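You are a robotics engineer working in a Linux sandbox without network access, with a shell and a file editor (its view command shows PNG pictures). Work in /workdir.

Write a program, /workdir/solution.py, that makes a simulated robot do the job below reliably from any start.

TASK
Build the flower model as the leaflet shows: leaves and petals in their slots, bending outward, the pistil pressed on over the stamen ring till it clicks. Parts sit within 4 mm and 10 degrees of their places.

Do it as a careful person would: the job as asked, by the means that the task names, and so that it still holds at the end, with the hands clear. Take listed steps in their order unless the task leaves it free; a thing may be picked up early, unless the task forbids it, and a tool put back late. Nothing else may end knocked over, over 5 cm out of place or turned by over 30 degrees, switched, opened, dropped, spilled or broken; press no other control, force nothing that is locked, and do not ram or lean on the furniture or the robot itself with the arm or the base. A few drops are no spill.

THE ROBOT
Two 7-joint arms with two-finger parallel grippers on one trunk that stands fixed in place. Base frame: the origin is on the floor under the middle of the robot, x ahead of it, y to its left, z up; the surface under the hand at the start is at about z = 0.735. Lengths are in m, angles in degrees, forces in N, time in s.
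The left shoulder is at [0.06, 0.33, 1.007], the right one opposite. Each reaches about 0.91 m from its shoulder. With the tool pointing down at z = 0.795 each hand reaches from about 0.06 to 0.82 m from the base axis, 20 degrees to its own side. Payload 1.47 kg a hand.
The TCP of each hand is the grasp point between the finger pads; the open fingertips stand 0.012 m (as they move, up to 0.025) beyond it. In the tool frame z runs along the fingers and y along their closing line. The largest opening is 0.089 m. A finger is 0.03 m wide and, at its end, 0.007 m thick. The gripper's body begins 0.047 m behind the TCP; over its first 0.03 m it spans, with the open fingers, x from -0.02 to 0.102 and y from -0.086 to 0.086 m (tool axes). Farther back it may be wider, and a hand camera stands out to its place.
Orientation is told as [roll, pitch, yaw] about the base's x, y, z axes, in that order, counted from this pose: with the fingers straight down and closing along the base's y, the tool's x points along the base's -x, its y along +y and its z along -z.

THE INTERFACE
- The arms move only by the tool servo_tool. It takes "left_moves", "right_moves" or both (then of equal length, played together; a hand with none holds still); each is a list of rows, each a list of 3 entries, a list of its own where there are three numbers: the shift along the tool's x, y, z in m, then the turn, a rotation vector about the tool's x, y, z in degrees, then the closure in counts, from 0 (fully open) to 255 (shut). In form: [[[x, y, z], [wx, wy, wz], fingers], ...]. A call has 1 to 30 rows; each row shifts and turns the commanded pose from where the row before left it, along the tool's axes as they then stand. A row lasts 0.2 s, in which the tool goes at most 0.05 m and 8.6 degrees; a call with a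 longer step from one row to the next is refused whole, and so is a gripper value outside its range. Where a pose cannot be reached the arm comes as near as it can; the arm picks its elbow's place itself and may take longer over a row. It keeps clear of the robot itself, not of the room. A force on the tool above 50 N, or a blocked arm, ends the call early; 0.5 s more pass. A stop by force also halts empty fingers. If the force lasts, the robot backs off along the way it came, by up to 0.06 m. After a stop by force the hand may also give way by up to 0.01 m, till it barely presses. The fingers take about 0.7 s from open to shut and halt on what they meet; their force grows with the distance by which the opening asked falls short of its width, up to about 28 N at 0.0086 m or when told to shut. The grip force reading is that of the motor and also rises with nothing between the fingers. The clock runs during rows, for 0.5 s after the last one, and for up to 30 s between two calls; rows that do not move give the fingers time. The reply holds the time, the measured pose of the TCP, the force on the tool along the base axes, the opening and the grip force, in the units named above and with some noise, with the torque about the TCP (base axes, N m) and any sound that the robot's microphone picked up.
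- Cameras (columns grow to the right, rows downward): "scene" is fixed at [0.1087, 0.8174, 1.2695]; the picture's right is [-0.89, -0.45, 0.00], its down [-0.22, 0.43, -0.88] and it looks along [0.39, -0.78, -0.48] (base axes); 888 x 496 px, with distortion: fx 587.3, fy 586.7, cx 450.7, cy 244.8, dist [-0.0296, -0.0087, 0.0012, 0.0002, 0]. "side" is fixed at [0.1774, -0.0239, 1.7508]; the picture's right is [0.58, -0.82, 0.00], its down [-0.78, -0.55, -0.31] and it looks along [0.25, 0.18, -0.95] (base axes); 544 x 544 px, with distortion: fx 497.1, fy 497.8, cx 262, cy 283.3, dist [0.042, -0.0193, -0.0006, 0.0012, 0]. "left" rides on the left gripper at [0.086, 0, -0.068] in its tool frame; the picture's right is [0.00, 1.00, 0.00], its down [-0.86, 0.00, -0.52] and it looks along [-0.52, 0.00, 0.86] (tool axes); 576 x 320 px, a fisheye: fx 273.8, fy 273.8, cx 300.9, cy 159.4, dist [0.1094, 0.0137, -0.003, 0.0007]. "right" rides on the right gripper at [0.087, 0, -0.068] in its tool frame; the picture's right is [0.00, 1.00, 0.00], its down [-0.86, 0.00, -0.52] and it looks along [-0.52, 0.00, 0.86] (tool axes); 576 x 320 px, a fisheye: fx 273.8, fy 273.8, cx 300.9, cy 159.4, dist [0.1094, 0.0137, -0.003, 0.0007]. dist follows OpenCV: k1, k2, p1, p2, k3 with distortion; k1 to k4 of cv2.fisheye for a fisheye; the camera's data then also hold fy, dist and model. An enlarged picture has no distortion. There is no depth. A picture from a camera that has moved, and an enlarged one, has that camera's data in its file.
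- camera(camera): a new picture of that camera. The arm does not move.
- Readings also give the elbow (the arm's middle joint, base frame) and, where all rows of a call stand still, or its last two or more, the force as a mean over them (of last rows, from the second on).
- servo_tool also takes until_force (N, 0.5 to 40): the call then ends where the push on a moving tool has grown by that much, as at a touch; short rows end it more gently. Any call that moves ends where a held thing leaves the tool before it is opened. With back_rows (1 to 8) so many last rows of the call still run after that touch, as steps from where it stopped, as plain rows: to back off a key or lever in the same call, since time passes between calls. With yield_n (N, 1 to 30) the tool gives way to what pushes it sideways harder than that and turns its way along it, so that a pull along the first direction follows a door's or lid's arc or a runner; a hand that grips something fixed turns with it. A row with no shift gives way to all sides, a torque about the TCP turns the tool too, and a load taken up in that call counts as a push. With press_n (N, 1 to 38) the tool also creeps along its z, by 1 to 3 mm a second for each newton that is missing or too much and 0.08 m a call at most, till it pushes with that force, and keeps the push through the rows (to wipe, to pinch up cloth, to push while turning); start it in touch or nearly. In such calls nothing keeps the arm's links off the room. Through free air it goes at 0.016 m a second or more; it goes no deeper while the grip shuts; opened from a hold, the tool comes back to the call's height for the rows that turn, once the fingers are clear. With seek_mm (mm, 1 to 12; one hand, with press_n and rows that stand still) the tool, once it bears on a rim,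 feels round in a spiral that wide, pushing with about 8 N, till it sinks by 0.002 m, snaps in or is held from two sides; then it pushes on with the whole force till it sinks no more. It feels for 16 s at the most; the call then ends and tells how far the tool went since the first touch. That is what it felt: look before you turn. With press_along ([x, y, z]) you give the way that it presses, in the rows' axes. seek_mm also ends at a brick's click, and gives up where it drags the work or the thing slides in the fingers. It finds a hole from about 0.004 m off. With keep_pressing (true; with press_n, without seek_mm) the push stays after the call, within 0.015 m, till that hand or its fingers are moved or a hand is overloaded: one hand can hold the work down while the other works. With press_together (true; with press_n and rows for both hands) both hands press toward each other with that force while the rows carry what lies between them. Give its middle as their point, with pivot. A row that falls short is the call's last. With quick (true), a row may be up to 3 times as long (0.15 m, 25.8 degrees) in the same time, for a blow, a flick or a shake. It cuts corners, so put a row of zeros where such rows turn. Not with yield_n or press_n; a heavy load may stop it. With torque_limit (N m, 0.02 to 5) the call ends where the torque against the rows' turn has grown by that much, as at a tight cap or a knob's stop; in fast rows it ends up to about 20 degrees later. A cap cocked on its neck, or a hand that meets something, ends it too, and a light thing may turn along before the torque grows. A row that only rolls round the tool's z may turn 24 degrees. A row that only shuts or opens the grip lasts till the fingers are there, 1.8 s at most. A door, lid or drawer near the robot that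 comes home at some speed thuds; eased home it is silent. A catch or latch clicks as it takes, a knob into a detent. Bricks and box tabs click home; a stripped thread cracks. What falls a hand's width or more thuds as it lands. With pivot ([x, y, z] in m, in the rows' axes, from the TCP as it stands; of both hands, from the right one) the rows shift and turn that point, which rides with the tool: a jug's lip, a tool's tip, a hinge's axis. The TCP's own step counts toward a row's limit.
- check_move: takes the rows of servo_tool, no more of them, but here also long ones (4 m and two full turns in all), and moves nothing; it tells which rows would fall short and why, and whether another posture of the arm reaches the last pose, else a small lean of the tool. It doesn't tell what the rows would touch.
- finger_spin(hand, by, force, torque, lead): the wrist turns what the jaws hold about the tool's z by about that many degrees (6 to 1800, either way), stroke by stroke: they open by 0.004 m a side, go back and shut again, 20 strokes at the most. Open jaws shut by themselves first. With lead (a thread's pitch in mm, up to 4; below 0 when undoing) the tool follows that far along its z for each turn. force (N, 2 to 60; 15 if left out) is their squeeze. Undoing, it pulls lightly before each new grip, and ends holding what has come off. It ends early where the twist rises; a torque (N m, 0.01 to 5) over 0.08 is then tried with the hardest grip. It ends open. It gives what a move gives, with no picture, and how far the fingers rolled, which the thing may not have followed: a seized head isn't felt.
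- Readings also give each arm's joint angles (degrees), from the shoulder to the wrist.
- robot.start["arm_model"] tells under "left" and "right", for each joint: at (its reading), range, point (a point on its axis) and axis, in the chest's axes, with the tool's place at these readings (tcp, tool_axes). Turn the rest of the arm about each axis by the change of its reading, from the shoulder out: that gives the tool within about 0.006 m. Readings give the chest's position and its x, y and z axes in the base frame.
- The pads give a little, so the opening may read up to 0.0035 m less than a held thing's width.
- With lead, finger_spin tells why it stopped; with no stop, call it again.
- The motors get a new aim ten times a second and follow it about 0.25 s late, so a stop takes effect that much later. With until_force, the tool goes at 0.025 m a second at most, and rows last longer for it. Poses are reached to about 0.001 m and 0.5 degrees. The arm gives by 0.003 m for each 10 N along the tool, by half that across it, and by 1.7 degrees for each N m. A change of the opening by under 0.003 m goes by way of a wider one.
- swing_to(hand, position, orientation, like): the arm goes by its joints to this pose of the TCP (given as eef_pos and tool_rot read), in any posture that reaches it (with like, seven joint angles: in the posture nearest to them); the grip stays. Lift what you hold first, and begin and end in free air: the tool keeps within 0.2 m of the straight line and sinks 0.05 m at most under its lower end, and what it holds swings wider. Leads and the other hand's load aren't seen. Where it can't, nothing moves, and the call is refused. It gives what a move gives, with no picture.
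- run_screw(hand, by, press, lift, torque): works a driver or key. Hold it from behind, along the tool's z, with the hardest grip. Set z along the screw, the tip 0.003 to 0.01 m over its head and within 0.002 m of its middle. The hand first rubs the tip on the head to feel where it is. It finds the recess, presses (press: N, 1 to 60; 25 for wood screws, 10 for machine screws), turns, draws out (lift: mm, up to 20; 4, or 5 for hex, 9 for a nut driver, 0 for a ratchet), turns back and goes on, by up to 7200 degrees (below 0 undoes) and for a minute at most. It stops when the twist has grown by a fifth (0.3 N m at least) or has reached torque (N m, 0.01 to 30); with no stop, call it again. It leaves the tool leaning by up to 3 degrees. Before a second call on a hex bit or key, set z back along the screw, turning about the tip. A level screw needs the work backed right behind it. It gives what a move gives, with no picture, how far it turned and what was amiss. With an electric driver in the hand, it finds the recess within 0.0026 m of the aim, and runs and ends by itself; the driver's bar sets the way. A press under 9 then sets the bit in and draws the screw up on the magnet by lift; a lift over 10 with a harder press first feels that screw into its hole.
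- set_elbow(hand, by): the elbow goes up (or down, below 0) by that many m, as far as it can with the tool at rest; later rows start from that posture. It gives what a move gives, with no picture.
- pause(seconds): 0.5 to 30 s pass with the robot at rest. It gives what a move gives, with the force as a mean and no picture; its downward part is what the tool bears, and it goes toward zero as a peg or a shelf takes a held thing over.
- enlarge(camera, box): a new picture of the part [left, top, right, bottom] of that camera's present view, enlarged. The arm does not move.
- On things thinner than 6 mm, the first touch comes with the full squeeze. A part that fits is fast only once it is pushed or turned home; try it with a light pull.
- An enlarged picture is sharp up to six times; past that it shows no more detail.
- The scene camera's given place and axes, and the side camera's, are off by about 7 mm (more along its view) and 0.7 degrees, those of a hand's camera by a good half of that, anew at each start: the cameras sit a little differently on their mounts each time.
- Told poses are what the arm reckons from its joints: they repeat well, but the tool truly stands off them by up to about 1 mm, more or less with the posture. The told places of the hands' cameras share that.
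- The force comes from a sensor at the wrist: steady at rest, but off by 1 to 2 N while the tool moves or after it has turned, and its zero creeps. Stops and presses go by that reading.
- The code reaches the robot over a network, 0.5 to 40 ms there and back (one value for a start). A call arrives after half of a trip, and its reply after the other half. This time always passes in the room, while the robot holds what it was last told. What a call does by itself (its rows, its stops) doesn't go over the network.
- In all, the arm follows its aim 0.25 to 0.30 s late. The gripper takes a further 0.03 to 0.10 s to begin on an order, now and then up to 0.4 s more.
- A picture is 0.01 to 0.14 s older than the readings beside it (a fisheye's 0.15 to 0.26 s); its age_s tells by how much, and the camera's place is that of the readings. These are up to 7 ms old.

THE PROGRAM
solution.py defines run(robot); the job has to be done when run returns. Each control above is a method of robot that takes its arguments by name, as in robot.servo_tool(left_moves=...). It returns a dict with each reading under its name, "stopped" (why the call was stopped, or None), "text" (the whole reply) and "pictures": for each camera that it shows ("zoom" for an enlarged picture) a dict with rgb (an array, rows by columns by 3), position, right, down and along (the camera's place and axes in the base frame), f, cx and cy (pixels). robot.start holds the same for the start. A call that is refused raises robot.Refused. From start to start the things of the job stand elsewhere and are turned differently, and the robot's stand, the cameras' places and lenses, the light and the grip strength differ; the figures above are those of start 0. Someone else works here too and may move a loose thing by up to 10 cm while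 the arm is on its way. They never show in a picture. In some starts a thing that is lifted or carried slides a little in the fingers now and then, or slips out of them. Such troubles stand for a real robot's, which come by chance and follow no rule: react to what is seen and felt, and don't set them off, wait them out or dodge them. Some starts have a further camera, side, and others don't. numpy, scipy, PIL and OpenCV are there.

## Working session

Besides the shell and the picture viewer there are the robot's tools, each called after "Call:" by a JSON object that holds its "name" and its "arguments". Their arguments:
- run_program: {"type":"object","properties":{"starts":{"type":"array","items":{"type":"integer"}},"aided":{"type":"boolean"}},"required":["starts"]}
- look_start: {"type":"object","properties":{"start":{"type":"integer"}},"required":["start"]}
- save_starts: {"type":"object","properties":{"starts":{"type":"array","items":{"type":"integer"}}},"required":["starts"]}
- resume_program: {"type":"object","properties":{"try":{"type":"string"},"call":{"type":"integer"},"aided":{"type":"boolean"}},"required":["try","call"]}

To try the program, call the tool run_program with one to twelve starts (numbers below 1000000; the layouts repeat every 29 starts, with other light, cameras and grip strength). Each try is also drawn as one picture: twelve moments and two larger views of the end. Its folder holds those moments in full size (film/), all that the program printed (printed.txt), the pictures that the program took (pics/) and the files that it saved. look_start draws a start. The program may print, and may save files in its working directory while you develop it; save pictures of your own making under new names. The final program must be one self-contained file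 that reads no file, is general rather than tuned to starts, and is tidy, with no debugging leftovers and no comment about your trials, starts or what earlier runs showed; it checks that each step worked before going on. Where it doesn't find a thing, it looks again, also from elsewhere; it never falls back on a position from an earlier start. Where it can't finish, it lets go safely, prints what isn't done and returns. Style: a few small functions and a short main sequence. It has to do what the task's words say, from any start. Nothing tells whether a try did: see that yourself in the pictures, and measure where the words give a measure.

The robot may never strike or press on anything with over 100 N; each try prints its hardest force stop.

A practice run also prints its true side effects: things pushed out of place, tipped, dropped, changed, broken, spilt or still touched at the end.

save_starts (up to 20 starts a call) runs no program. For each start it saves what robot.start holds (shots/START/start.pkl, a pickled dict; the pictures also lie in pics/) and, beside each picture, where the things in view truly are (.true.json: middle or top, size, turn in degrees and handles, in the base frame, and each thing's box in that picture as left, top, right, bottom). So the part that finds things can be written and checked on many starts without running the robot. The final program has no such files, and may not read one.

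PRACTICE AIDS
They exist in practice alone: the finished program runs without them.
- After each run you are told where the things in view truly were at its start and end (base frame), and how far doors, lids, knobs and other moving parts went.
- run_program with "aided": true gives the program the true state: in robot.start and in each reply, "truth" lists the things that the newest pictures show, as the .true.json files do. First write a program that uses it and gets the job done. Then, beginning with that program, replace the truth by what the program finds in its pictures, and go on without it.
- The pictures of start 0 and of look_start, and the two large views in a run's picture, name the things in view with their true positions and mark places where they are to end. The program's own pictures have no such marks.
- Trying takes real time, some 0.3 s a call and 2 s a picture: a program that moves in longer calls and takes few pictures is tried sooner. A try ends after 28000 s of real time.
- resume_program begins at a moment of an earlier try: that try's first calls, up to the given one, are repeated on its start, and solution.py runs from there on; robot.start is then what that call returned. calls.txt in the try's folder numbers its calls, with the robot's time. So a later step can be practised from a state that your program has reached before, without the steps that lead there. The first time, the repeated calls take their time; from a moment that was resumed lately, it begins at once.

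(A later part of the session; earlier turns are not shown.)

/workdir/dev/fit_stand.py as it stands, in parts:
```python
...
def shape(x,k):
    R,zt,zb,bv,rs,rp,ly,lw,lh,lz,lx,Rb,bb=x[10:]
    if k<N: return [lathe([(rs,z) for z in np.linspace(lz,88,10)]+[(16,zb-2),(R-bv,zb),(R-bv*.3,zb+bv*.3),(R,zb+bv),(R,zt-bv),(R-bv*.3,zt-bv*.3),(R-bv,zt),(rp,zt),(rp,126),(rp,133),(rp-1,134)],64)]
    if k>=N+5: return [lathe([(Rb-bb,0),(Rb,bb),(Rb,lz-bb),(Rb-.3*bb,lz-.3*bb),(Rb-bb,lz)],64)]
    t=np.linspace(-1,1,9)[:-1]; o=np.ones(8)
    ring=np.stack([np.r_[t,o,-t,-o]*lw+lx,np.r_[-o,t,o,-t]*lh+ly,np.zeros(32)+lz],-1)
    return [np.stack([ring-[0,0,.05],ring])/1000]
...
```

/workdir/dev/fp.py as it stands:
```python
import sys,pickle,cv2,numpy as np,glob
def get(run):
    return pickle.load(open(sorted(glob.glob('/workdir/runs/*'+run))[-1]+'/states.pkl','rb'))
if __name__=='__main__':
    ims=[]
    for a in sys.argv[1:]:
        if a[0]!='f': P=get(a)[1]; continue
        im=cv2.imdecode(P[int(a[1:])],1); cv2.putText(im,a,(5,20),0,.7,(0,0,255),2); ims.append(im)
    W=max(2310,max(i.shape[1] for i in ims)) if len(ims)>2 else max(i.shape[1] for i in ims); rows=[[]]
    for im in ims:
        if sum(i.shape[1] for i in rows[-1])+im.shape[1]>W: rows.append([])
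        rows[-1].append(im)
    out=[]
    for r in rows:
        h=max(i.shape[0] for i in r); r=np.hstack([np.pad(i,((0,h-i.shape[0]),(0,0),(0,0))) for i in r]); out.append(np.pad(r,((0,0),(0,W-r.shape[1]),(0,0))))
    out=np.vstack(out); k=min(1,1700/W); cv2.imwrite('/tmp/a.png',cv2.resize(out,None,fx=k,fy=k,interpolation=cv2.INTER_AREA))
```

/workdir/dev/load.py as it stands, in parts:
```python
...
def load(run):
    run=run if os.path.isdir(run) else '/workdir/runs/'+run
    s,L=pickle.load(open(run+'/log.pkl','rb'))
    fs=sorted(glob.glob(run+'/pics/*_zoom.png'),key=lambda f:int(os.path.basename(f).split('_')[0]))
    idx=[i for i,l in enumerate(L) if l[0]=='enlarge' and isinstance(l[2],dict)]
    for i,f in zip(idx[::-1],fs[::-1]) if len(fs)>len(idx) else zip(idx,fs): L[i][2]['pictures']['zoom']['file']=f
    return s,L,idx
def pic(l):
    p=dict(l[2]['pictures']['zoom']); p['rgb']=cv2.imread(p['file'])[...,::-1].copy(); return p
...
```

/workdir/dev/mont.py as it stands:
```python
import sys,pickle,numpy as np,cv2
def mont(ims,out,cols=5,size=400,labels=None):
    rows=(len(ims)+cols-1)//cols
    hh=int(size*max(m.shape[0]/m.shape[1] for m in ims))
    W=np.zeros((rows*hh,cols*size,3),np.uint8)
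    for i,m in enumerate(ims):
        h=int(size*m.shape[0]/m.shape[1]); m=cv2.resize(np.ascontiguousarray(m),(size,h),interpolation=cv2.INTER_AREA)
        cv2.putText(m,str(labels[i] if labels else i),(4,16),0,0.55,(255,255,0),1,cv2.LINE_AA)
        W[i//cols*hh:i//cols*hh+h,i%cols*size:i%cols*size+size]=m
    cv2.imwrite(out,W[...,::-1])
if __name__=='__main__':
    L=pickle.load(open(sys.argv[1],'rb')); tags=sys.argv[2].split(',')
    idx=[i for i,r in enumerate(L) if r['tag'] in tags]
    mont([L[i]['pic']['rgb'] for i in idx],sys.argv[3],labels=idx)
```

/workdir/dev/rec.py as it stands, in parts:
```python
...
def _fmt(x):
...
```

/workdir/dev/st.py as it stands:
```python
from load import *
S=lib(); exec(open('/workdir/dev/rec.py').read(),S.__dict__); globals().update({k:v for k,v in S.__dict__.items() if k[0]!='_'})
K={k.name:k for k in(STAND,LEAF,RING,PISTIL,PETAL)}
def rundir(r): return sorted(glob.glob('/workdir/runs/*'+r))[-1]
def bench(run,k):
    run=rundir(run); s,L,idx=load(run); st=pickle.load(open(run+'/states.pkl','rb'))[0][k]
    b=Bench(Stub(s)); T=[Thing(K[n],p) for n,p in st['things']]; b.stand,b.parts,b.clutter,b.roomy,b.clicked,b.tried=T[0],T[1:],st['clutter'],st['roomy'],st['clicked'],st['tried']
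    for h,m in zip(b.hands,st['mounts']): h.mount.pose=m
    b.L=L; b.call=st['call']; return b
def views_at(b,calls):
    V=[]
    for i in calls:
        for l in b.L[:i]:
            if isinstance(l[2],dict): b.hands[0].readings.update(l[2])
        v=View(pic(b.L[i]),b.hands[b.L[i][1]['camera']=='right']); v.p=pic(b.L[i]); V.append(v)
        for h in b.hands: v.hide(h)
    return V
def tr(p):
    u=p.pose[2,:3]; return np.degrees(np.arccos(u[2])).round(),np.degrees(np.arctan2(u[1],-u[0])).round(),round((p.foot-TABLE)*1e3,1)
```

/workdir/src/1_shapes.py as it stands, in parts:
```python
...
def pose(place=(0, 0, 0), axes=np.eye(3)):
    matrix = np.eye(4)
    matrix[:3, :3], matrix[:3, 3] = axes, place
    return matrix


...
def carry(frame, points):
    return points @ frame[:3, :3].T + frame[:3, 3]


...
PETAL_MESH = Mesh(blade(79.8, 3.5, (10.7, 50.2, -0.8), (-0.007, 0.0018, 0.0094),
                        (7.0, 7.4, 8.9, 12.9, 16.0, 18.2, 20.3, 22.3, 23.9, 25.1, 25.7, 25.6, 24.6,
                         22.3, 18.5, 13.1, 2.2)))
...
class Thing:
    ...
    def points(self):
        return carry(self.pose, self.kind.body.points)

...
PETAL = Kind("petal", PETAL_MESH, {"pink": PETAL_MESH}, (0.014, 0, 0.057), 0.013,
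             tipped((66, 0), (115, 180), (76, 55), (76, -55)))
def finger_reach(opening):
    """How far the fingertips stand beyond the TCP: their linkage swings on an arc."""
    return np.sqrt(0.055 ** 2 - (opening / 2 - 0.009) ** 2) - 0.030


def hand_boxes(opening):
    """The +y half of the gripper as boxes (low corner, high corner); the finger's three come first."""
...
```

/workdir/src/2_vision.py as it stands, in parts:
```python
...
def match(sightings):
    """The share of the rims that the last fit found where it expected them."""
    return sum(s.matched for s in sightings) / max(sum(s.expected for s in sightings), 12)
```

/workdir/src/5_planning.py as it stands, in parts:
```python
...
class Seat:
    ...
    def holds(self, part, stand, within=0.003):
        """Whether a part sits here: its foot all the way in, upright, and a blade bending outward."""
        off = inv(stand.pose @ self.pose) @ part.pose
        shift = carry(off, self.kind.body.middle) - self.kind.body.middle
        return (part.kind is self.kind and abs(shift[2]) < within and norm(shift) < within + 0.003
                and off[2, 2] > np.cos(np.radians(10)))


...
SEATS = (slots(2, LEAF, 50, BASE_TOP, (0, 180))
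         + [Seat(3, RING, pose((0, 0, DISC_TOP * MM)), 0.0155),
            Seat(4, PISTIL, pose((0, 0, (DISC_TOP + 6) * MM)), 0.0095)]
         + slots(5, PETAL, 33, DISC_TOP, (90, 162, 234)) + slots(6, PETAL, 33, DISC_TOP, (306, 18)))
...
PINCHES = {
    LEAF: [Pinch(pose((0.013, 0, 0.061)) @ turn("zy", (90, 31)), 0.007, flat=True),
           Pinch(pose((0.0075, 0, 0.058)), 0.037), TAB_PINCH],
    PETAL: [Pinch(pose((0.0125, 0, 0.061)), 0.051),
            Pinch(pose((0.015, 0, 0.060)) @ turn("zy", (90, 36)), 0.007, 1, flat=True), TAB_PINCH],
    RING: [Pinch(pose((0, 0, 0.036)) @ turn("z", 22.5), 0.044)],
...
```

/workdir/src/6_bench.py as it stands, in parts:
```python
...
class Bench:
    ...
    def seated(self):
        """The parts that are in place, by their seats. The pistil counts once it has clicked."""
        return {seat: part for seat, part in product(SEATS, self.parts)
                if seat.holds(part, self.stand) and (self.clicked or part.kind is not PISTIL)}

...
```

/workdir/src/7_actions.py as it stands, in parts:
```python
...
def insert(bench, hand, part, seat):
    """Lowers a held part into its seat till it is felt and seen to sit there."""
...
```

```bash
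cd /workdir/dev && grep -n "left to go.*1[56]\.[0-9]\]" ../runs/012_start262/notes.txt | head -2 | cut -c1-100; awk -F'[][ ]' '$2>=619 && $2<=624' ../runs/012_start262/notes.txt | grep -o "f[0-9]*$"; awk -F'[][ ]' '$2>=198 && $2<=240' ../runs/012_start272/notes.txt | grep -v ">>" | cut -c1-170 | grep -v follow; python fp.py start261 f96 start262 $(awk -F'[][ ]' '$2>=619 && $2<=624' ../runs/012_start262/notes.txt | grep -o "f[0-9]*$" | tail -1) start272 f19 f23
```

```text
320:[621 1196.9]    left to go [0.2, 0.4, 15.1] [0.0, 0.0, 1.1]
326:[629 1205.8]    left to go [1.0, -0.1, 15.8] [0.1, 0.0, 0.9]
f122
f123
[200 403.6]    hover [-1.5, -2.1, 27.4][-0.8, 2.8, -1.8]
[202 408.3]    left to go [0.0, 0.0, 14.9] [0.1, 0.2, 0.5]
[204 408.3]    sits [-1.1, -0.5, 15.3][0.9, 0.6, -1.8]
[208 412.1]    hover [-0.0, 1.0, 25.4][0.0, 0.6, 0.7]
[210 416.6]    left to go [-0.1, 0.6, 16.3] [0.3, 0.1, 0.7]
[212 416.6]    sits [0.7, -0.2, 16.9][1.8, 0.4, -5.0]
[216 420.6]    hover [-1.3, 0.2, 25.7][0.7, 1.7, -0.0]
[218 424.7]    left to go [-0.4, 0.8, 20.0] [0.1, -0.1, 0.5]
[220 424.7]    sits [0.0, -4.5, 19.9][2.3, 0.3, 2.6]
[224 428.8]    hover [0.6, 1.9, 24.3][0.9, 0.0, -1.0]
[226 432.5]    left to go [1.3, 0.5, 21.3] [0.2, 0.2, 1.3]
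[228 432.5]    sits [-0.1, 1.9, 20.8][1.1, -0.0, -0.8]
[232 436.4]    hover [-0.4, -0.2, 25.5][1.4, 1.1, 1.2]
[234 440.2]    left to go [0.5, -1.1, 22.2] [-0.4, 0.2, 1.3]
[236 440.2]    sits [0.2, 1.9, 21.8][0.7, 0.1, 0.1]
[240 444.2]    hover [1.6, -1.9, 24.8][-0.2, -0.2, -1.0]
```

View /tmp/a.png

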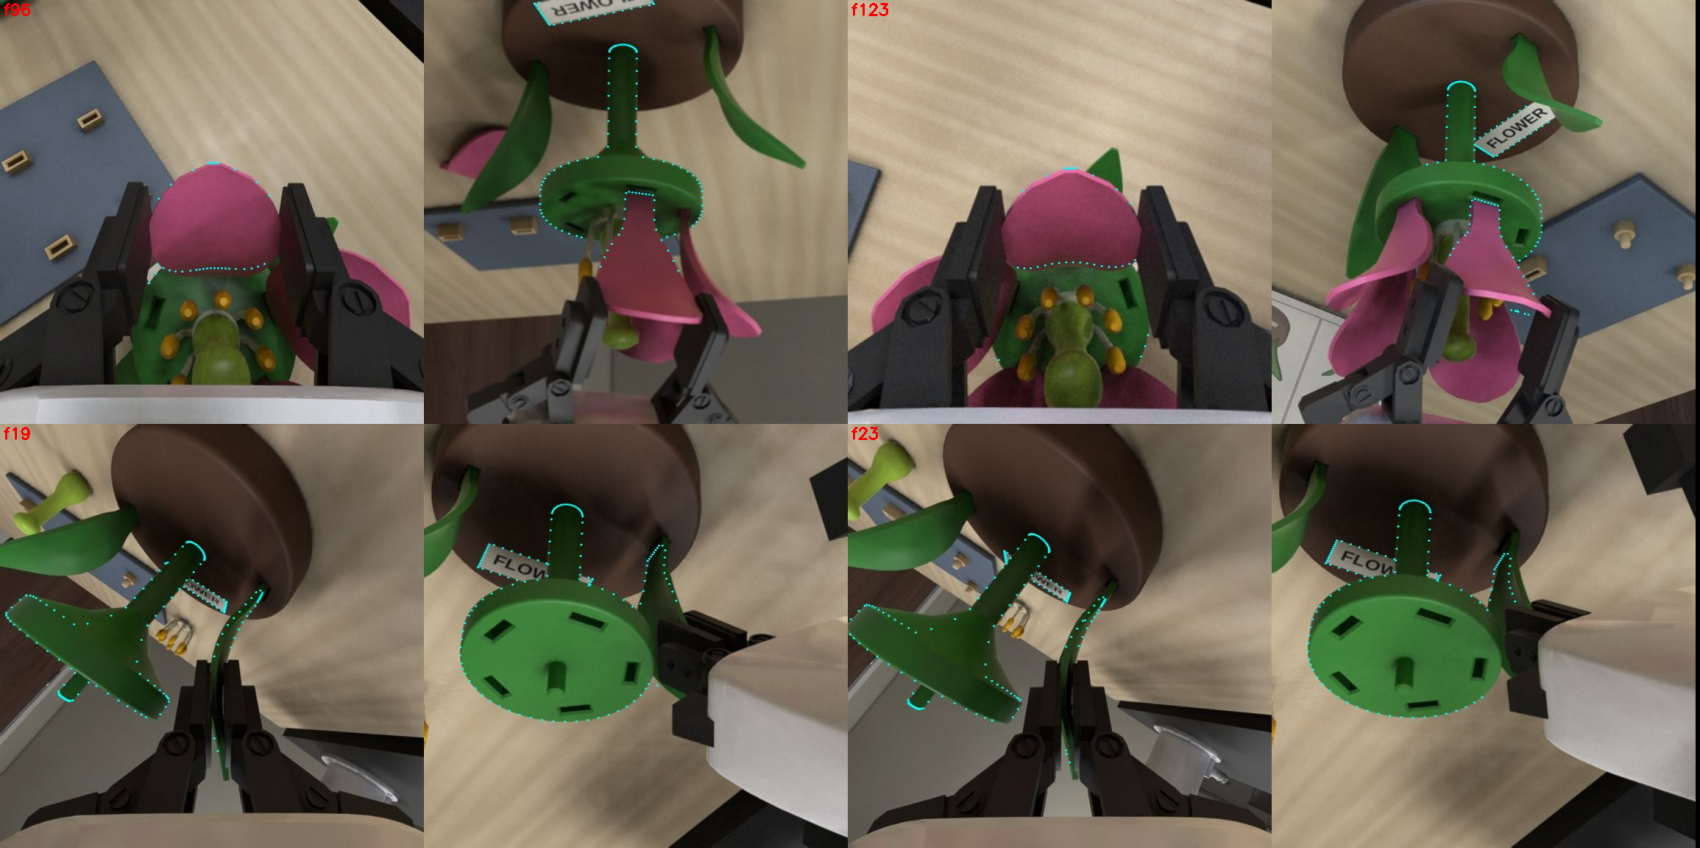

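```bash
cd /workdir/dev && cat > c1.py <<'E'
from st import *
import re
def state_before(run,call):
    k=None
    for l in open(rundir(run)+'/notes.txt'):
        m=re.match(r'\[(\d+) .*state(\d+)',l)
        if m and int(m[1])<=call: k=int(m[2])
    return k
def at(run,call):
    b=bench(run,state_before(run,call))
    for l in b.L[:call]:
        if isinstance(l[2],dict): b.hands[0].readings.update(l[2])
    return b
if __name__=='__main__':
  for run,call,h in [('start261',621,0),('start262',621,0),('start262',815,0),('start265',1197,0),('start269',523,0)]:
    b=at(run,call); hand=b.hands[h]; print(run,call,b.L[call-1][0],hand.opening, b.L[call-1][2]['stopped'] is not None, hand.readings[hand.name+'_torque'])
    for t in b.seated().values():
        P=carry(inv(hand.pose),t.points); loc=np.c_[P[:,0],abs(P[:,1]),P[:,2]].T
        bx=hand_boxes(hand.opening)[...,None]
        g=np.maximum(bx[:,0]-loc,loc-bx[:,1]).max(1)
        i,j=np.unravel_index(g.argmin(),g.shape)
        if g.min()<0.03: print('   ',t.kind.name,'box',i,'gap',round(g.min()*1e3,1),'at',P[j]*1e3)
  print(b.L[call-1][2]['text'])
E
OMP_NUM_THREADS=1 python c1.py
```

```text
start261 621 servo_tool 0.0513 True [-0.02, -0.02, -0.01]
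    stamen ring box 0 gap 22.0 at [-37.21   3.91   9.73]
    pistil box 0 gap 15.1 at [-29.86  10.52 -22.47]
    petal box 7 gap 16.0 at [-72.99  32.69 -66.04]
    petal box 0 gap 3.5 at [-17.78  36.17  18.09]
start262 621 servo_tool 0.0504 True [-0.02, -0.01, 0.01]
    stamen ring box 0 gap 21.3 at [-36.49   4.46  14.57]
    pistil box 0 gap 16.6 at [-31.76  -8.92 -16.62]
    petal box 0 gap 3.5 at [-18.57 -35.68  20.04]
    petal box 7 gap 25.1 at [-81.2  -39.44 -56.87]
    petal box 7 gap 27.4 at [-82.05  39.99 -54.6 ]
start262 815 servo_tool 0.0512 True [-0.01, -0.02, 0.02]
    stamen ring box 0 gap 23.4 at [-38.6    5.81  16.69]
    pistil box 0 gap 17.9 at [-32.99  -7.72 -13.19]
    petal box 0 gap 6.4 at [-21.64 -36.16  21.83]
    petal box 7 gap 28.5 at [-85.5  -38.15 -53.49]
    petal box 0 gap 2.5 at [-16.2   35.12  21.89]
start265 1197 servo_tool 0.0513 True [-0.03, 0.0, 0.01]
    stamen ring box 0 gap 21.9 at [-37.13   4.18  15.58]
    pistil box 0 gap 16.8 at [-30.99   8.82 -14.8 ]
    petal box 7 gap 26.4 at [-83.18  29.71 -55.6 ]
    petal box 0 gap 4.2 at [-16.43  36.84  22.54]
start269 523 servo_tool 0.0513 True [-0.07, 0.02, 0.04]
    stamen ring box 0 gap 21.6 at [-36.52   4.04   9.85]
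    pistil box 0 gap 15.2 at [-28.43 -10.5  -21.25]
    petal box 0 gap 4.0 at [-18.5   36.63  19.11]
clock: 974.0
left_eef_pos: [0.4147, 0.0072, 0.9309]
left_tool_rot: [2.1, 54.2, 57.6]
left_contact_force: [-0.3, 0.2, 0.2]
left_torque: [-0.07, 0.02, 0.04]
left_gripper_width: 0.0513
left_gripper_force: 24.9
left_joint angles: [15.4, 13.9, 5.3, 116.6, 52.6, 76.3, -128.9]
left_elbow: [0.176, 0.2931, 1.279]
right_eef_pos: [0.3128, -0.3726, 1.0485]
right_tool_rot: [-0.1, -50.9, 75.1]
right_contact_force: [-0.3, -0.6, 0.1]
right_torque: [0.0, -0.03, -0.02]
right_gripper_width: 0.0888
right_gripper_force: 0.0
right_joint angles: [-37.2, -32.5, -10.2, 142.2, 37.5, 97.8, 56.1]
right_elbow: [-0.036, -0.268, 1.2819]
left joints allow a turn about the tool's z of: [40.0, -300.0]
chest position: [-0.0001, 0.0001, 1.0069]
chest axes: [[1.0, 0.0, 0.0], [0.0, 1.0, 0.0], [0.0, 0.0, 1.0]]
stopped in row 10 (left hand): the force on the tool changed by as much as was asked; the commanded pose now lies on the row's line, as far along as the tool got
```

```bash
cd /workdir/dev && cat > c2.py <<'E'
from c1 import *
rows=[]
for d in sorted(glob.glob('/workdir/runs/012_*')):
    run=d[-8:]; seat=None; last=None; ev=[]
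    for l in open(d+'/notes.txt'):
        m=re.match(r'\[(\d+) [\d.]+\] +(.*)',l)
        if not m: continue
        s=m[2]
        if s.startswith('take'): hand=int(s.split()[1]=='right'); way=re.search(r'way=(\(.*\))',s)[1]
        if s.startswith('seat'): seat=int(s.split()[1]); ev.append(None)
        if s.startswith('left to go') and seat>=4: ev[-1]=(int(m[1]),hand,way,seat,float(re.search(r', (\S+)\]',s)[1]))
    for call,h,way,seat,left in filter(None,ev):
        b=at(run,call); hand=b.hands[h]; best=(9,0)
        for s,t in b.seated().items():
            if t.kind is not PETAL: continue
            P=carry(inv(hand.pose)@b.stand.pose@s.pose,PETAL_MESH.points); loc=np.c_[P[:,0],abs(P[:,1]),P[:,2]].T
            bx=hand_boxes(hand.opening)[...,None]
            g=norm(np.maximum(np.maximum(bx[:,0]-loc,loc-bx[:,1]),0),axis=1)
            i,j=np.unravel_index(g.argmin(),g.shape)
            if g.min()<best[0]: best=(g.min(),i,(loc[:,j]-(0,hand.opening/2,finger_reach(hand.opening)))*1e3)
        if best[0]<0.02: rows.append((way,left,round(best[0]*1e3,1),best[1],best[2],run,call))
for r in sorted(rows,key=lambda r:r[2]): print(*r)
E
OMP_NUM_THREADS=1 python c2.py
```

```text
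(-55, 0, 7, 5) 0.774 0.0 0 [-12.7    5.61 -10.28] start261 548
(-5, 180, 7, 5) 1.016 0.0 0 [-0.1   5.34 -3.35] start261 801
(-5, 180, 7, 5) 0.567 0.0 0 [ 3.34  4.48 -4.28] start261 882
(-45, 0, 7, 5) 0.49 0.0 0 [-13.61   5.49  -9.5 ] start261 966
(-35, 0, 7, 5) 0.063 0.0 0 [-13.91   6.19 -10.05] start262 443
(-55, 0, 7, 5) 0.895 0.0 0 [-15.07   2.06  -4.96] start262 516
(-5, 180, 7, 5) 0.433 0.0 0 [ 4.33  1.89 -0.28] start262 710
(-35, 180, -7, 5) 0.601 0.0 0 [12.27  6.63 -8.07] start262 993
(-5, 180, 7, 5) 1.4 0.0 0 [-2.88  5.57 -3.43] start265 1286
(-45, 0, 7, 5) 0.818 0.0 0 [-13.8    4.99 -10.1 ] start265 1359
(-35, 0, 7, 5) 0.701 0.0 0 [-14.7    6.26 -10.39] start266 771
(-45, 0, 7, 5) 0.431 0.0 0 [-12.85   4.53 -10.39] start266 907
(-45, 0, 7, 5) 0.474 0.0 0 [-12.9    6.67 -10.46] start267 886
(-45, 0, 7, 5) 1.2 0.0 0 [-14.57   6.91  -4.52] start267 927
(-55, 0, 7, 5) 1.7 0.0 0 [-12.47   4.3   -9.19] start269 531
(-5, 180, 7, 5) 0.587 0.0 0 [ 1.23  5.96 -3.92] start269 572
(-35, 180, -7, 5) 0.854 0.0 0 [12.84  5.   -7.1 ] start269 613
(-45, 0, 7, 5) 1.9 0.0 0 [-13.08   5.18  -8.96] start269 654
(-45, 180, -7, 5) 0.663 0.0 0 [ 12.46   5.23 -10.81] start271 314
(-5, 180, 7, 5) 0.716 0.0 0 [ 0.02  3.18 -0.19] start271 446
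(-15, 180, 7, 5) 1.6 0.0 0 [-1.17  5.17 -1.5 ] start271 487
(-35, 180, -7, 5) 0.923 0.0 0 [12.35  5.88 -6.82] start271 604
(-45, 0, 7, 5) 0.707 0.1 0 [-15.29   4.69  -9.04] start265 1008
(-45, 0, 7, 5) 16.8 1.4 0 [-16.57   5.88  -2.35] start262 855
(-45, 0, 7, 10) 1.2 2.4 0 [-17.57   6.07 -13.  ] start266 604
(-45, 0, 7, 5) 15.2 2.9 0 [-17.     9.32  -8.91] start262 944
(-55, 0, 7, 5) 14.9 3.1 0 [-15.38  10.05  -5.95] start261 750
(-55, 0, 7, 5) 14.8 3.3 0 [-18.53   6.72  -5.72] start261 661
(-5, 180, 7, 5) 11.2 3.3 0 [2.19 8.54 2.87] start265 1057
(-45, 0, 7, 5) 12.0 4.1 0 [-19.14   8.02  -3.75] start265 1237
(-45, 0, 7, 5) 15.9 4.2 0 [-19.05   8.66  -3.06] start262 661
(-35, 180, -7, 5) 11.0 5.2 0 [19.36 10.17 -3.76] start265 1148
(65, 0, 7, 5) 0.783 8.6 0 [-14.61  10.5    7.82] start266 563
```

```bash
cd /workdir/dev && cat > z.py <<'E'
import sys
from load import *
ims=[]
for a in sys.argv[1:]:
    if a[0] in 's0': s,L,idx=load(sorted(glob.glob('/workdir/runs/*'+a))[-1]); continue
    i,*c=map(int,a.split(',')); im=pic(L[i])['rgb'][...,::-1]
    if c: im=im[c[1]:c[1]+c[2],c[0]:c[0]+c[2]]
    im=np.uint8(255*(im/255)**0.7); k=560/max(im.shape[:2]); im=cv2.resize(im,None,fx=k,fy=k,interpolation=cv2.INTER_CUBIC)[:560,:560]
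    im=np.pad(im,((0,560-im.shape[0]),(0,560-im.shape[1]),(0,0))); cv2.putText(im,str(i),(5,20),0,.7,(0,0,255),2); ims.append(im)
n=min(3,len(ims))
while len(ims)%n: ims.append(0*ims[0])
cv2.imwrite('/tmp/a.png',np.vstack([np.hstack(ims[i:i+n]) for i in range(0,len(ims),n)]))
E
python z.py start261 621,0,150,400 621,200,150,370 622,130,220,330 start262 621,0,170,370 622,50,230,330 start265 1198
```

```text
(no output)
```

View /tmp/a.png

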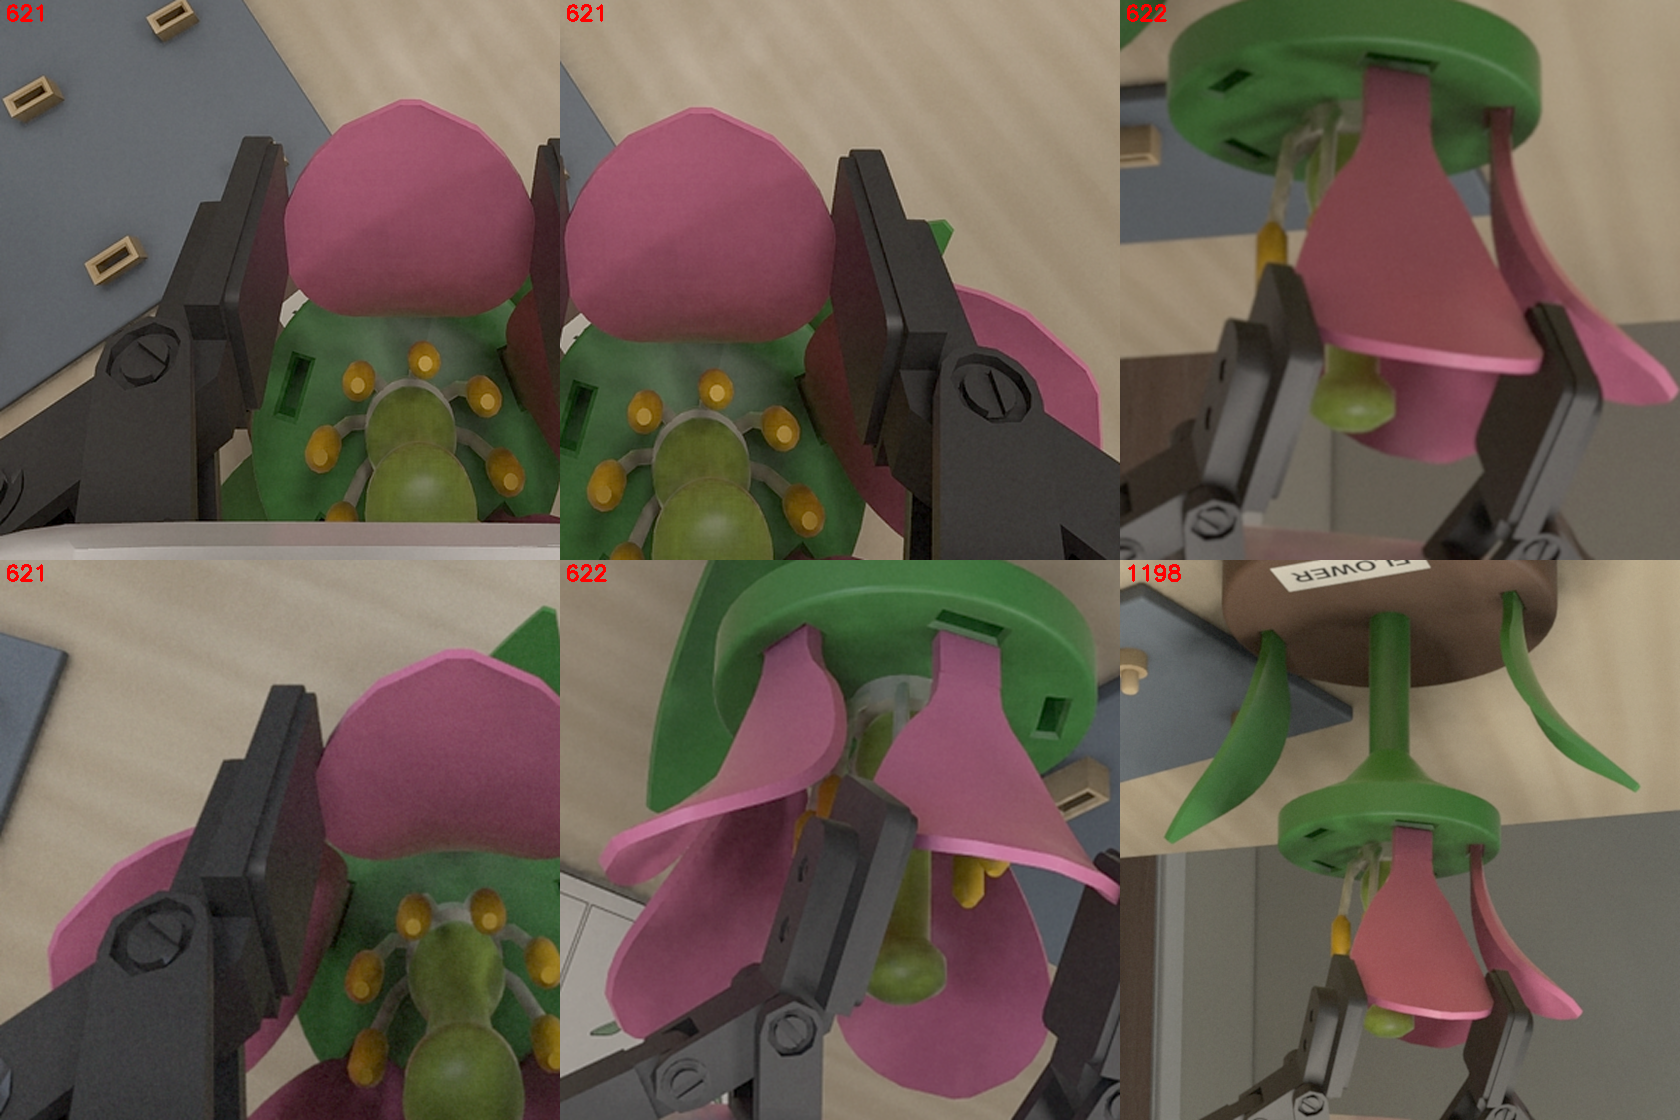

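```bash
cd /workdir/dev && python -c "import matplotlib" ; cat > g1.py <<'E'
from st import *
def dense(m):
    q=m.points[m.faces]; u=np.linspace(0,1,6)
    return np.concatenate([(q[:,0]*(1-a)+q[:,1]*a)*(1-b)+(q[:,3]*(1-a)+q[:,2]*a)*b for a in u for b in u])
P=dense(PETAL_MESH)*1e3
N=carry(inv(SEATS[4].pose)@SEATS[5].pose,P/1e3)*1e3
im=np.full((900,1100,3),255,np.uint8); px=lambda x,z:(int(450+x*11),int(1100-z*11))
for x in range(-40,60,10): cv2.line(im,px(x,0),px(x,120),(220,220,220)); cv2.putText(im,str(x),px(x,20),0,.5,0)
for z in range(20,100,10): cv2.line(im,px(-50,z),px(60,z),(220,220,220)); cv2.putText(im,str(z),px(-40,z),0,.5,0)
for lim,c in((20,(200,200,255)),(14,(0,200,255)),(10,(0,120,255)),(7.5,(0,0,255)),(5,(0,0,100))):
    for p in N[N[:,1]<25.5+lim]: cv2.circle(im,px(p[0],p[2]),4,c,-1)
for lim,c in((0,(255,220,200)),(23.5,(255,120,0)),(25,(120,0,0))):
    for p in P[P[:,1]>lim]: cv2.circle(im,px(p[0],p[2]),3,c,-1)
pin=PINCHES[PETAL][0]; W=list(product(range(-175, 180, 10), (0, 180), (-7, 0, 7), (5, 10)))
for w,c in (((-45,0,7,5),(0,150,0)),((-5,180,7,5),(150,0,150)),((65,0,7,5),(0,0,0))):
    h=pin.holds[W.index(w)]; t=finger_reach(.051)
    R=carry(h,np.array([(-.015,0,t),(.015,0,t),(.015,0,t-.04),(-.015,0,t-.04)]))*1e3
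    cv2.polylines(im,[np.array([px(p[0],p[2]) for p in R])],True,c,2); cv2.putText(im,str(w),px(*R[2,::2]),0,.6,c,2)
cv2.imwrite('/tmp/a.png',im)
E
python g1.py
```

```text
Traceback (most recent call last):
  File "<string>", line 1, in <module>
    import matplotlib
ModuleNotFoundError: No module named 'matplotlib'
```

View /tmp/a.png

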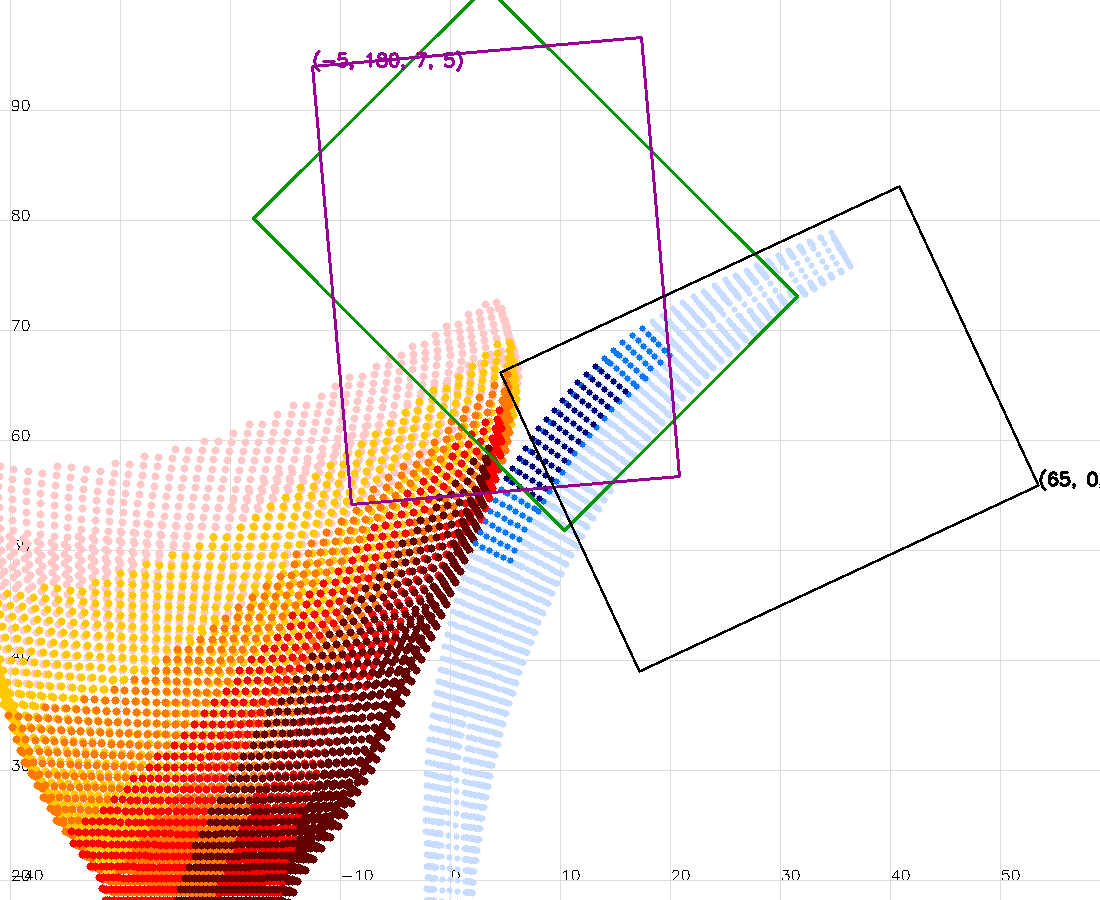

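```bash
cd /workdir/dev && cat > c3.py <<'E'
from c1 import *
for run,a,e,h in [('start262',615,631,'left'),('start267',923,929,'left'),('start261',962,968,'left'),('start269',519,533,'left'),('start262',512,518,'right')]:
    b=at(run,a); print(run)
    for i in range(a,e):
        n,k,r,t=b.L[i]
        if n=='servo_tool': print('  ',i,len(k.get(h+'_moves',[])),k.get('until_force'),(r['stopped'] or '')[:18],np.array(r[h+'_eef_pos'])*1e3,r[h+'_contact_force'],r[h+'_torque'],r[h+'_gripper_width'],r[h+'_joint angles'] if i==a+1 else '')
E
OMP_NUM_THREADS=1 python c3.py; python z.py start267 924 928 start262 618 622 start261 963 967
```

```text
start262
   616 8 6  [457.7 -61.1 943. ] [-0.1, 0.0, 0.1] [0.01, -0.04, 0.01] 0.0504 [19.9, 43.5, 16.7, 66.1, 24.0, 99.3, -127.4]
   619 8 5  [457.5 -62.  931.7] [0.0, 0.1, -0.1] [-0.01, 0.01, 0.01] 0.0504 
   620 27 6 stopped in row 8 ( [457.7 -62.2 931.4] [0.0, 0.0, 1.1] [-0.02, -0.01, 0.01] 0.0504 
   623 9 8  [457.8 -61.9 943.1] [0.0, 0.2, -0.1] [-0.02, 0.0, 0.02] 0.0504 
   624 3 6  [458.1 -62.  941.5] [0.2, -0.1, -0.2] [0.01, 0.04, -0.03] 0.0504 
   627 8 5  [457.3 -61.8 931.5] [0.0, 0.2, 2.7] [-0.01, -0.04, 0.02] 0.0504 
   628 28 6 stopped in row 10  [457.1 -61.9 931.6] [0.1, 0.0, 0.9] [-0.02, -0.01, 0.01] 0.0504 
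start267
   925 7 5  [371.9 -41.2 934.9] [-0.1, -0.1, 0.0] [0.0, -0.02, 0.0] 0.0511 
   926 27 6 stopped in row 25  [372.7 -40.2 920.8] [-0.5, 0.3, 1.3] [-0.03, -0.04, -0.03] 0.0511 
start261
   964 7 5  [539.2 -17.3 934.7] [-0.1, 0.0, -0.2] [-0.01, -0.02, 0.0] 0.0513 
   965 27 6  [538.9 -17.7 919.9] [0.1, 0.2, 4.2] [0.08, -0.05, 0.02] 0.0513 
start269
   521 7 5  [414.5   7.5 932.4] [0.3, 0.0, -0.2] [-0.01, 0.03, -0.04] 0.0513 
   522 26 6 stopped in row 10  [414.7   7.2 930.9] [-0.3, 0.2, 0.2] [-0.07, 0.02, 0.04] 0.0513 
   525 9 8  [414.6   7.2 942.5] [0.0, -0.4, -0.1] [0.03, 0.0, -0.02] 0.0513 
   526 3 6  [414.2   7.1 942.2] [0.2, 0.1, -0.1] [0.0, 0.02, -0.02] 0.0513 
   529 7 5  [414.1   7.3 932.8] [-0.3, 0.0, 0.0] [0.0, -0.02, 0.03] 0.0513 
   530 27 6 stopped in row 25  [414.1   7.6 919.4] [0.0, -0.1, 0.4] [-0.02, 0.06, -0.03] 0.0513 
start262
   514 7 5  [493.6 -79.  934.9] [0.0, -0.2, -0.3] [0.01, 0.0, 0.0] 0.0512 
   515 27 6  [493.8 -78.  920.7] [-1.2, -1.1, 5.3] [-0.09, 0.02, -0.08] 0.0512 
```

View /tmp/a.png

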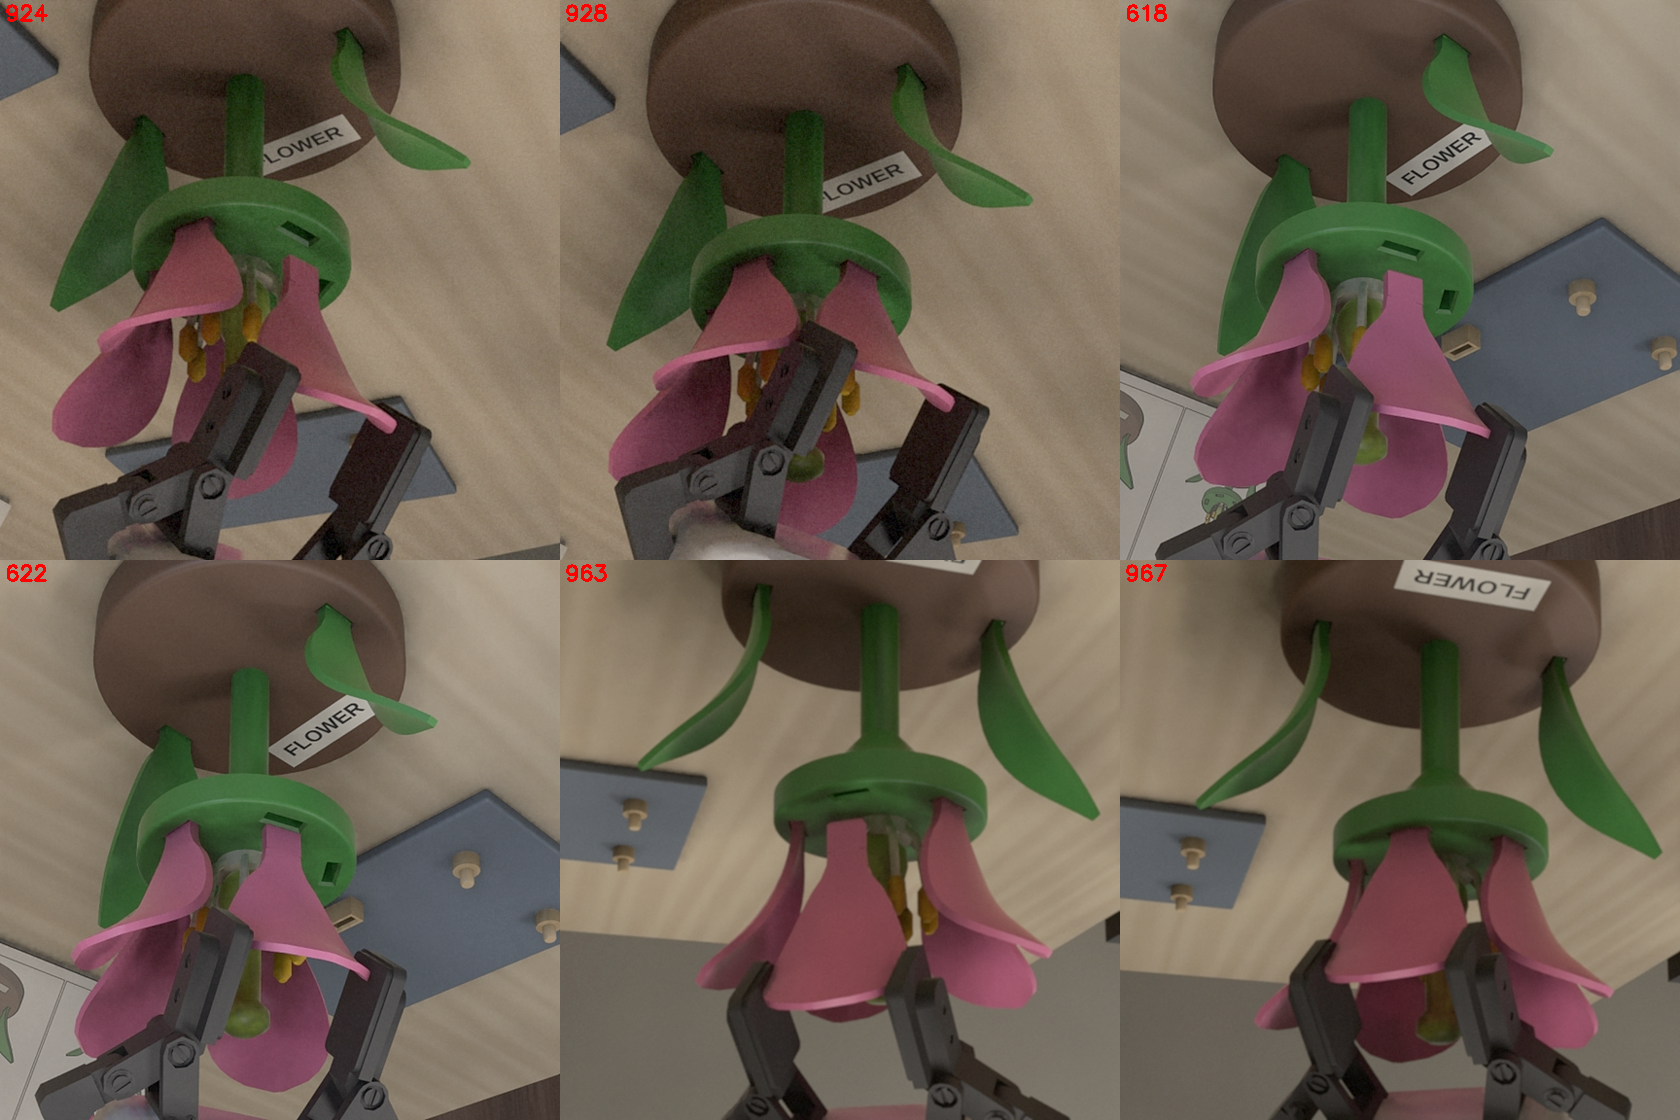

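```bash
cd /workdir/dev && ls ../runs/012_start261; cat > truths.py <<'E'
END={261:(515,12,1),262:(494,-48,-179),263:(475,32,-3),264:(473,-7,180),265:(449,57,2),266:(474,-9,180),267:(408,-30,-176),268:(451,36,180),269:(433,35,0),270:(514,77,1),271:(470,-7,-4),272:(424,-10,-174)}
BEGIN={261:(572,96,-83),262:(470,-86,112),263:(640,-74,10),264:(621,-25,154),265:(696,-61,88),266:(681,38,174),267:(671,27,-90),268:(542,96,-112),269:(444,5,90),270:(667,113,64),271:(627,-66,-25),272:(626,-79,-91)}
E
cat > e1.py <<'E'
from st import *
from truths import *
for n in END:
    st=pickle.load(open(rundir(f'start{n}')+'/states.pkl','rb'))[0]; o=[]
    for k,T in((0,BEGIN),(-1,END)):
        p=st[k]['things'][0][1]; o.append(np.r_[p[:3,3]*1e3-(*T[n][:2],735),(np.degrees(np.arctan2(p[1,0],p[0,0]))-T[n][2]+180)%360-180].round(1))
    print(n,*o,*[S._fmt(m) for m in st[0]['mounts']])
E
python e1.py; python z.py start271 3 4 9 10 11 15 16 7 8; python - <<'E'
import sys; sys.path.insert(0,'/workdir/dev')
from load import *
s,L,idx=load('/workdir/runs/012_start271'); print([(i,l[0][:5],l[1].get('camera','')) for i,l in enumerate(L[:18])])
E
```

```text
calls.txt
film
film.png
log.pkl
notes.txt
pics
printed.txt
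solution.py
states.pkl
261 [-0.  -0.5 -0.1 -0.5] [ 0.8  0.2 -0.7  0.2] [-0.1, -0.7, -8.9][0.3, 0.0, -0.4] [-2.3, -0.0, -3.6][-0.4, 0.1, -0.3]
262 [-0.4 -1.6  0.7  0.1] [-0.5 -0.8  0.7 -0.6] [-1.0, 1.2, -2.0][-0.1, -0.7, 0.2] [-1.4, -5.2, 3.7][-0.3, 0.2, 0.1]
263 [-0.4 -0.8  1.4  0.4] [ 0.4 -0.9  1.3 -0.3] [-2.7, -0.2, -1.4][-0.0, -0.5, 0.1] [0.4, 1.0, 3.3][0.3, 0.2, 0.0]
264 [ 0.3  0.4 -0.6  0.6] [ 0.  -0.4  0.2  0.5] [-2.0, 4.6, 6.8][0.3, 0.3, 0.3] [3.0, 5.5, -4.4][-0.0, -0.4, -0.2]
265 [ 0.2  0.  -0.4 -0.5] [ 0.1 -0.4 -0.9  0.1] [1.4, -0.5, -0.9][-0.1, 0.2, 0.1] [-5.0, -3.4, 1.7][-0.1, -0.1, 0.0]
266 [0.8 0.  0.8 0.2] [ 0.6  0.4  0.8 -0.5] [-2.3, -0.8, -8.4][-0.1, -0.2, 0.0] [-0.6, -1.8, -0.7][-0.0, -0.1, 0.0]
267 [-0.5 -1.2  0.1 -0.2] [-1.3 -0.8  0.3 -0.5] [2.0, -2.1, -0.4][-0.2, 0.2, 0.1] [-4.3, 1.3, -2.1][-0.3, -0.3, 0.2]
268 [ 1.1 -0.3  0.7  0.3] [ 1.1  0.1  0.9 -0.1] [-0.4, -0.5, -5.5][-0.2, -0.1, -0.1] [-3.5, 2.1, -3.5][0.2, 0.2, 0.4]
269 [ 0.2 -0.8 -0.9 -0.1] [ 0.6 -1.  -0.3  0.3] [-2.5, -1.5, -9.3][0.1, 0.7, -0.4] [1.2, 1.1, -1.6][0.2, -0.1, -0.1]
270 [0.6 2.1 1.5 0.2] [0.6 1.5 1.8 0. ] [-2.9, 0.7, -5.7][0.4, -0.2, 0.2] [-0.9, -2.8, -1.0][-0.0, 0.0, 0.2]
271 [ 0.3  0.7  0.5 -0.1] [0.4 0.4 0.5 0.3] [2.4, -0.1, 5.4][-0.2, -0.5, -0.3] [-1.8, 7.2, 5.1][0.1, 0.2, 0.2]
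272 [ 0.   1.2 -0.1 -0.1] [-0.3  0.9 -0.  -0.6] [0.9, 1.6, -8.1][-0.2, -0.0, 0.3] [-3.2, 2.5, -1.2][-0.7, -0.4, 0.5]
[(0, 'swing', ''), (1, 'swing', ''), (2, 'servo', ''), (3, 'enlar', 'left'), (4, 'enlar', 'right'), (5, 'enlar', 'left'), (6, 'enlar', 'right'), (7, 'enlar', 'left'), (8, 'enlar', 'right'), (9, 'enlar', 'left'), (10, 'enlar', 'right'), (11, 'swing', ''), (12, 'servo', ''), (13, 'swing', ''), (14, 'servo', ''), (15, 'enlar', 'left'), (16, 'enlar', 'right'), (17, 'swing', '')]Traceback (most recent call last):
  File "/workdir/dev/z.py", line 6, in <module>
    i,*c=map(int,a.split(',')); im=pic(L[i])['rgb'][...,::-1]
                                   ~~~^^^^^^
  File "/workdir/dev/load.py", line 12, in pic
    p=dict(l[2]['pictures']['zoom']); p['rgb']=cv2.imread(p['file'])[...,::-1].copy(); return p
           ~~~~~~~~~~~~~~~~^^^^^^^^
KeyError: 'zoom'
```

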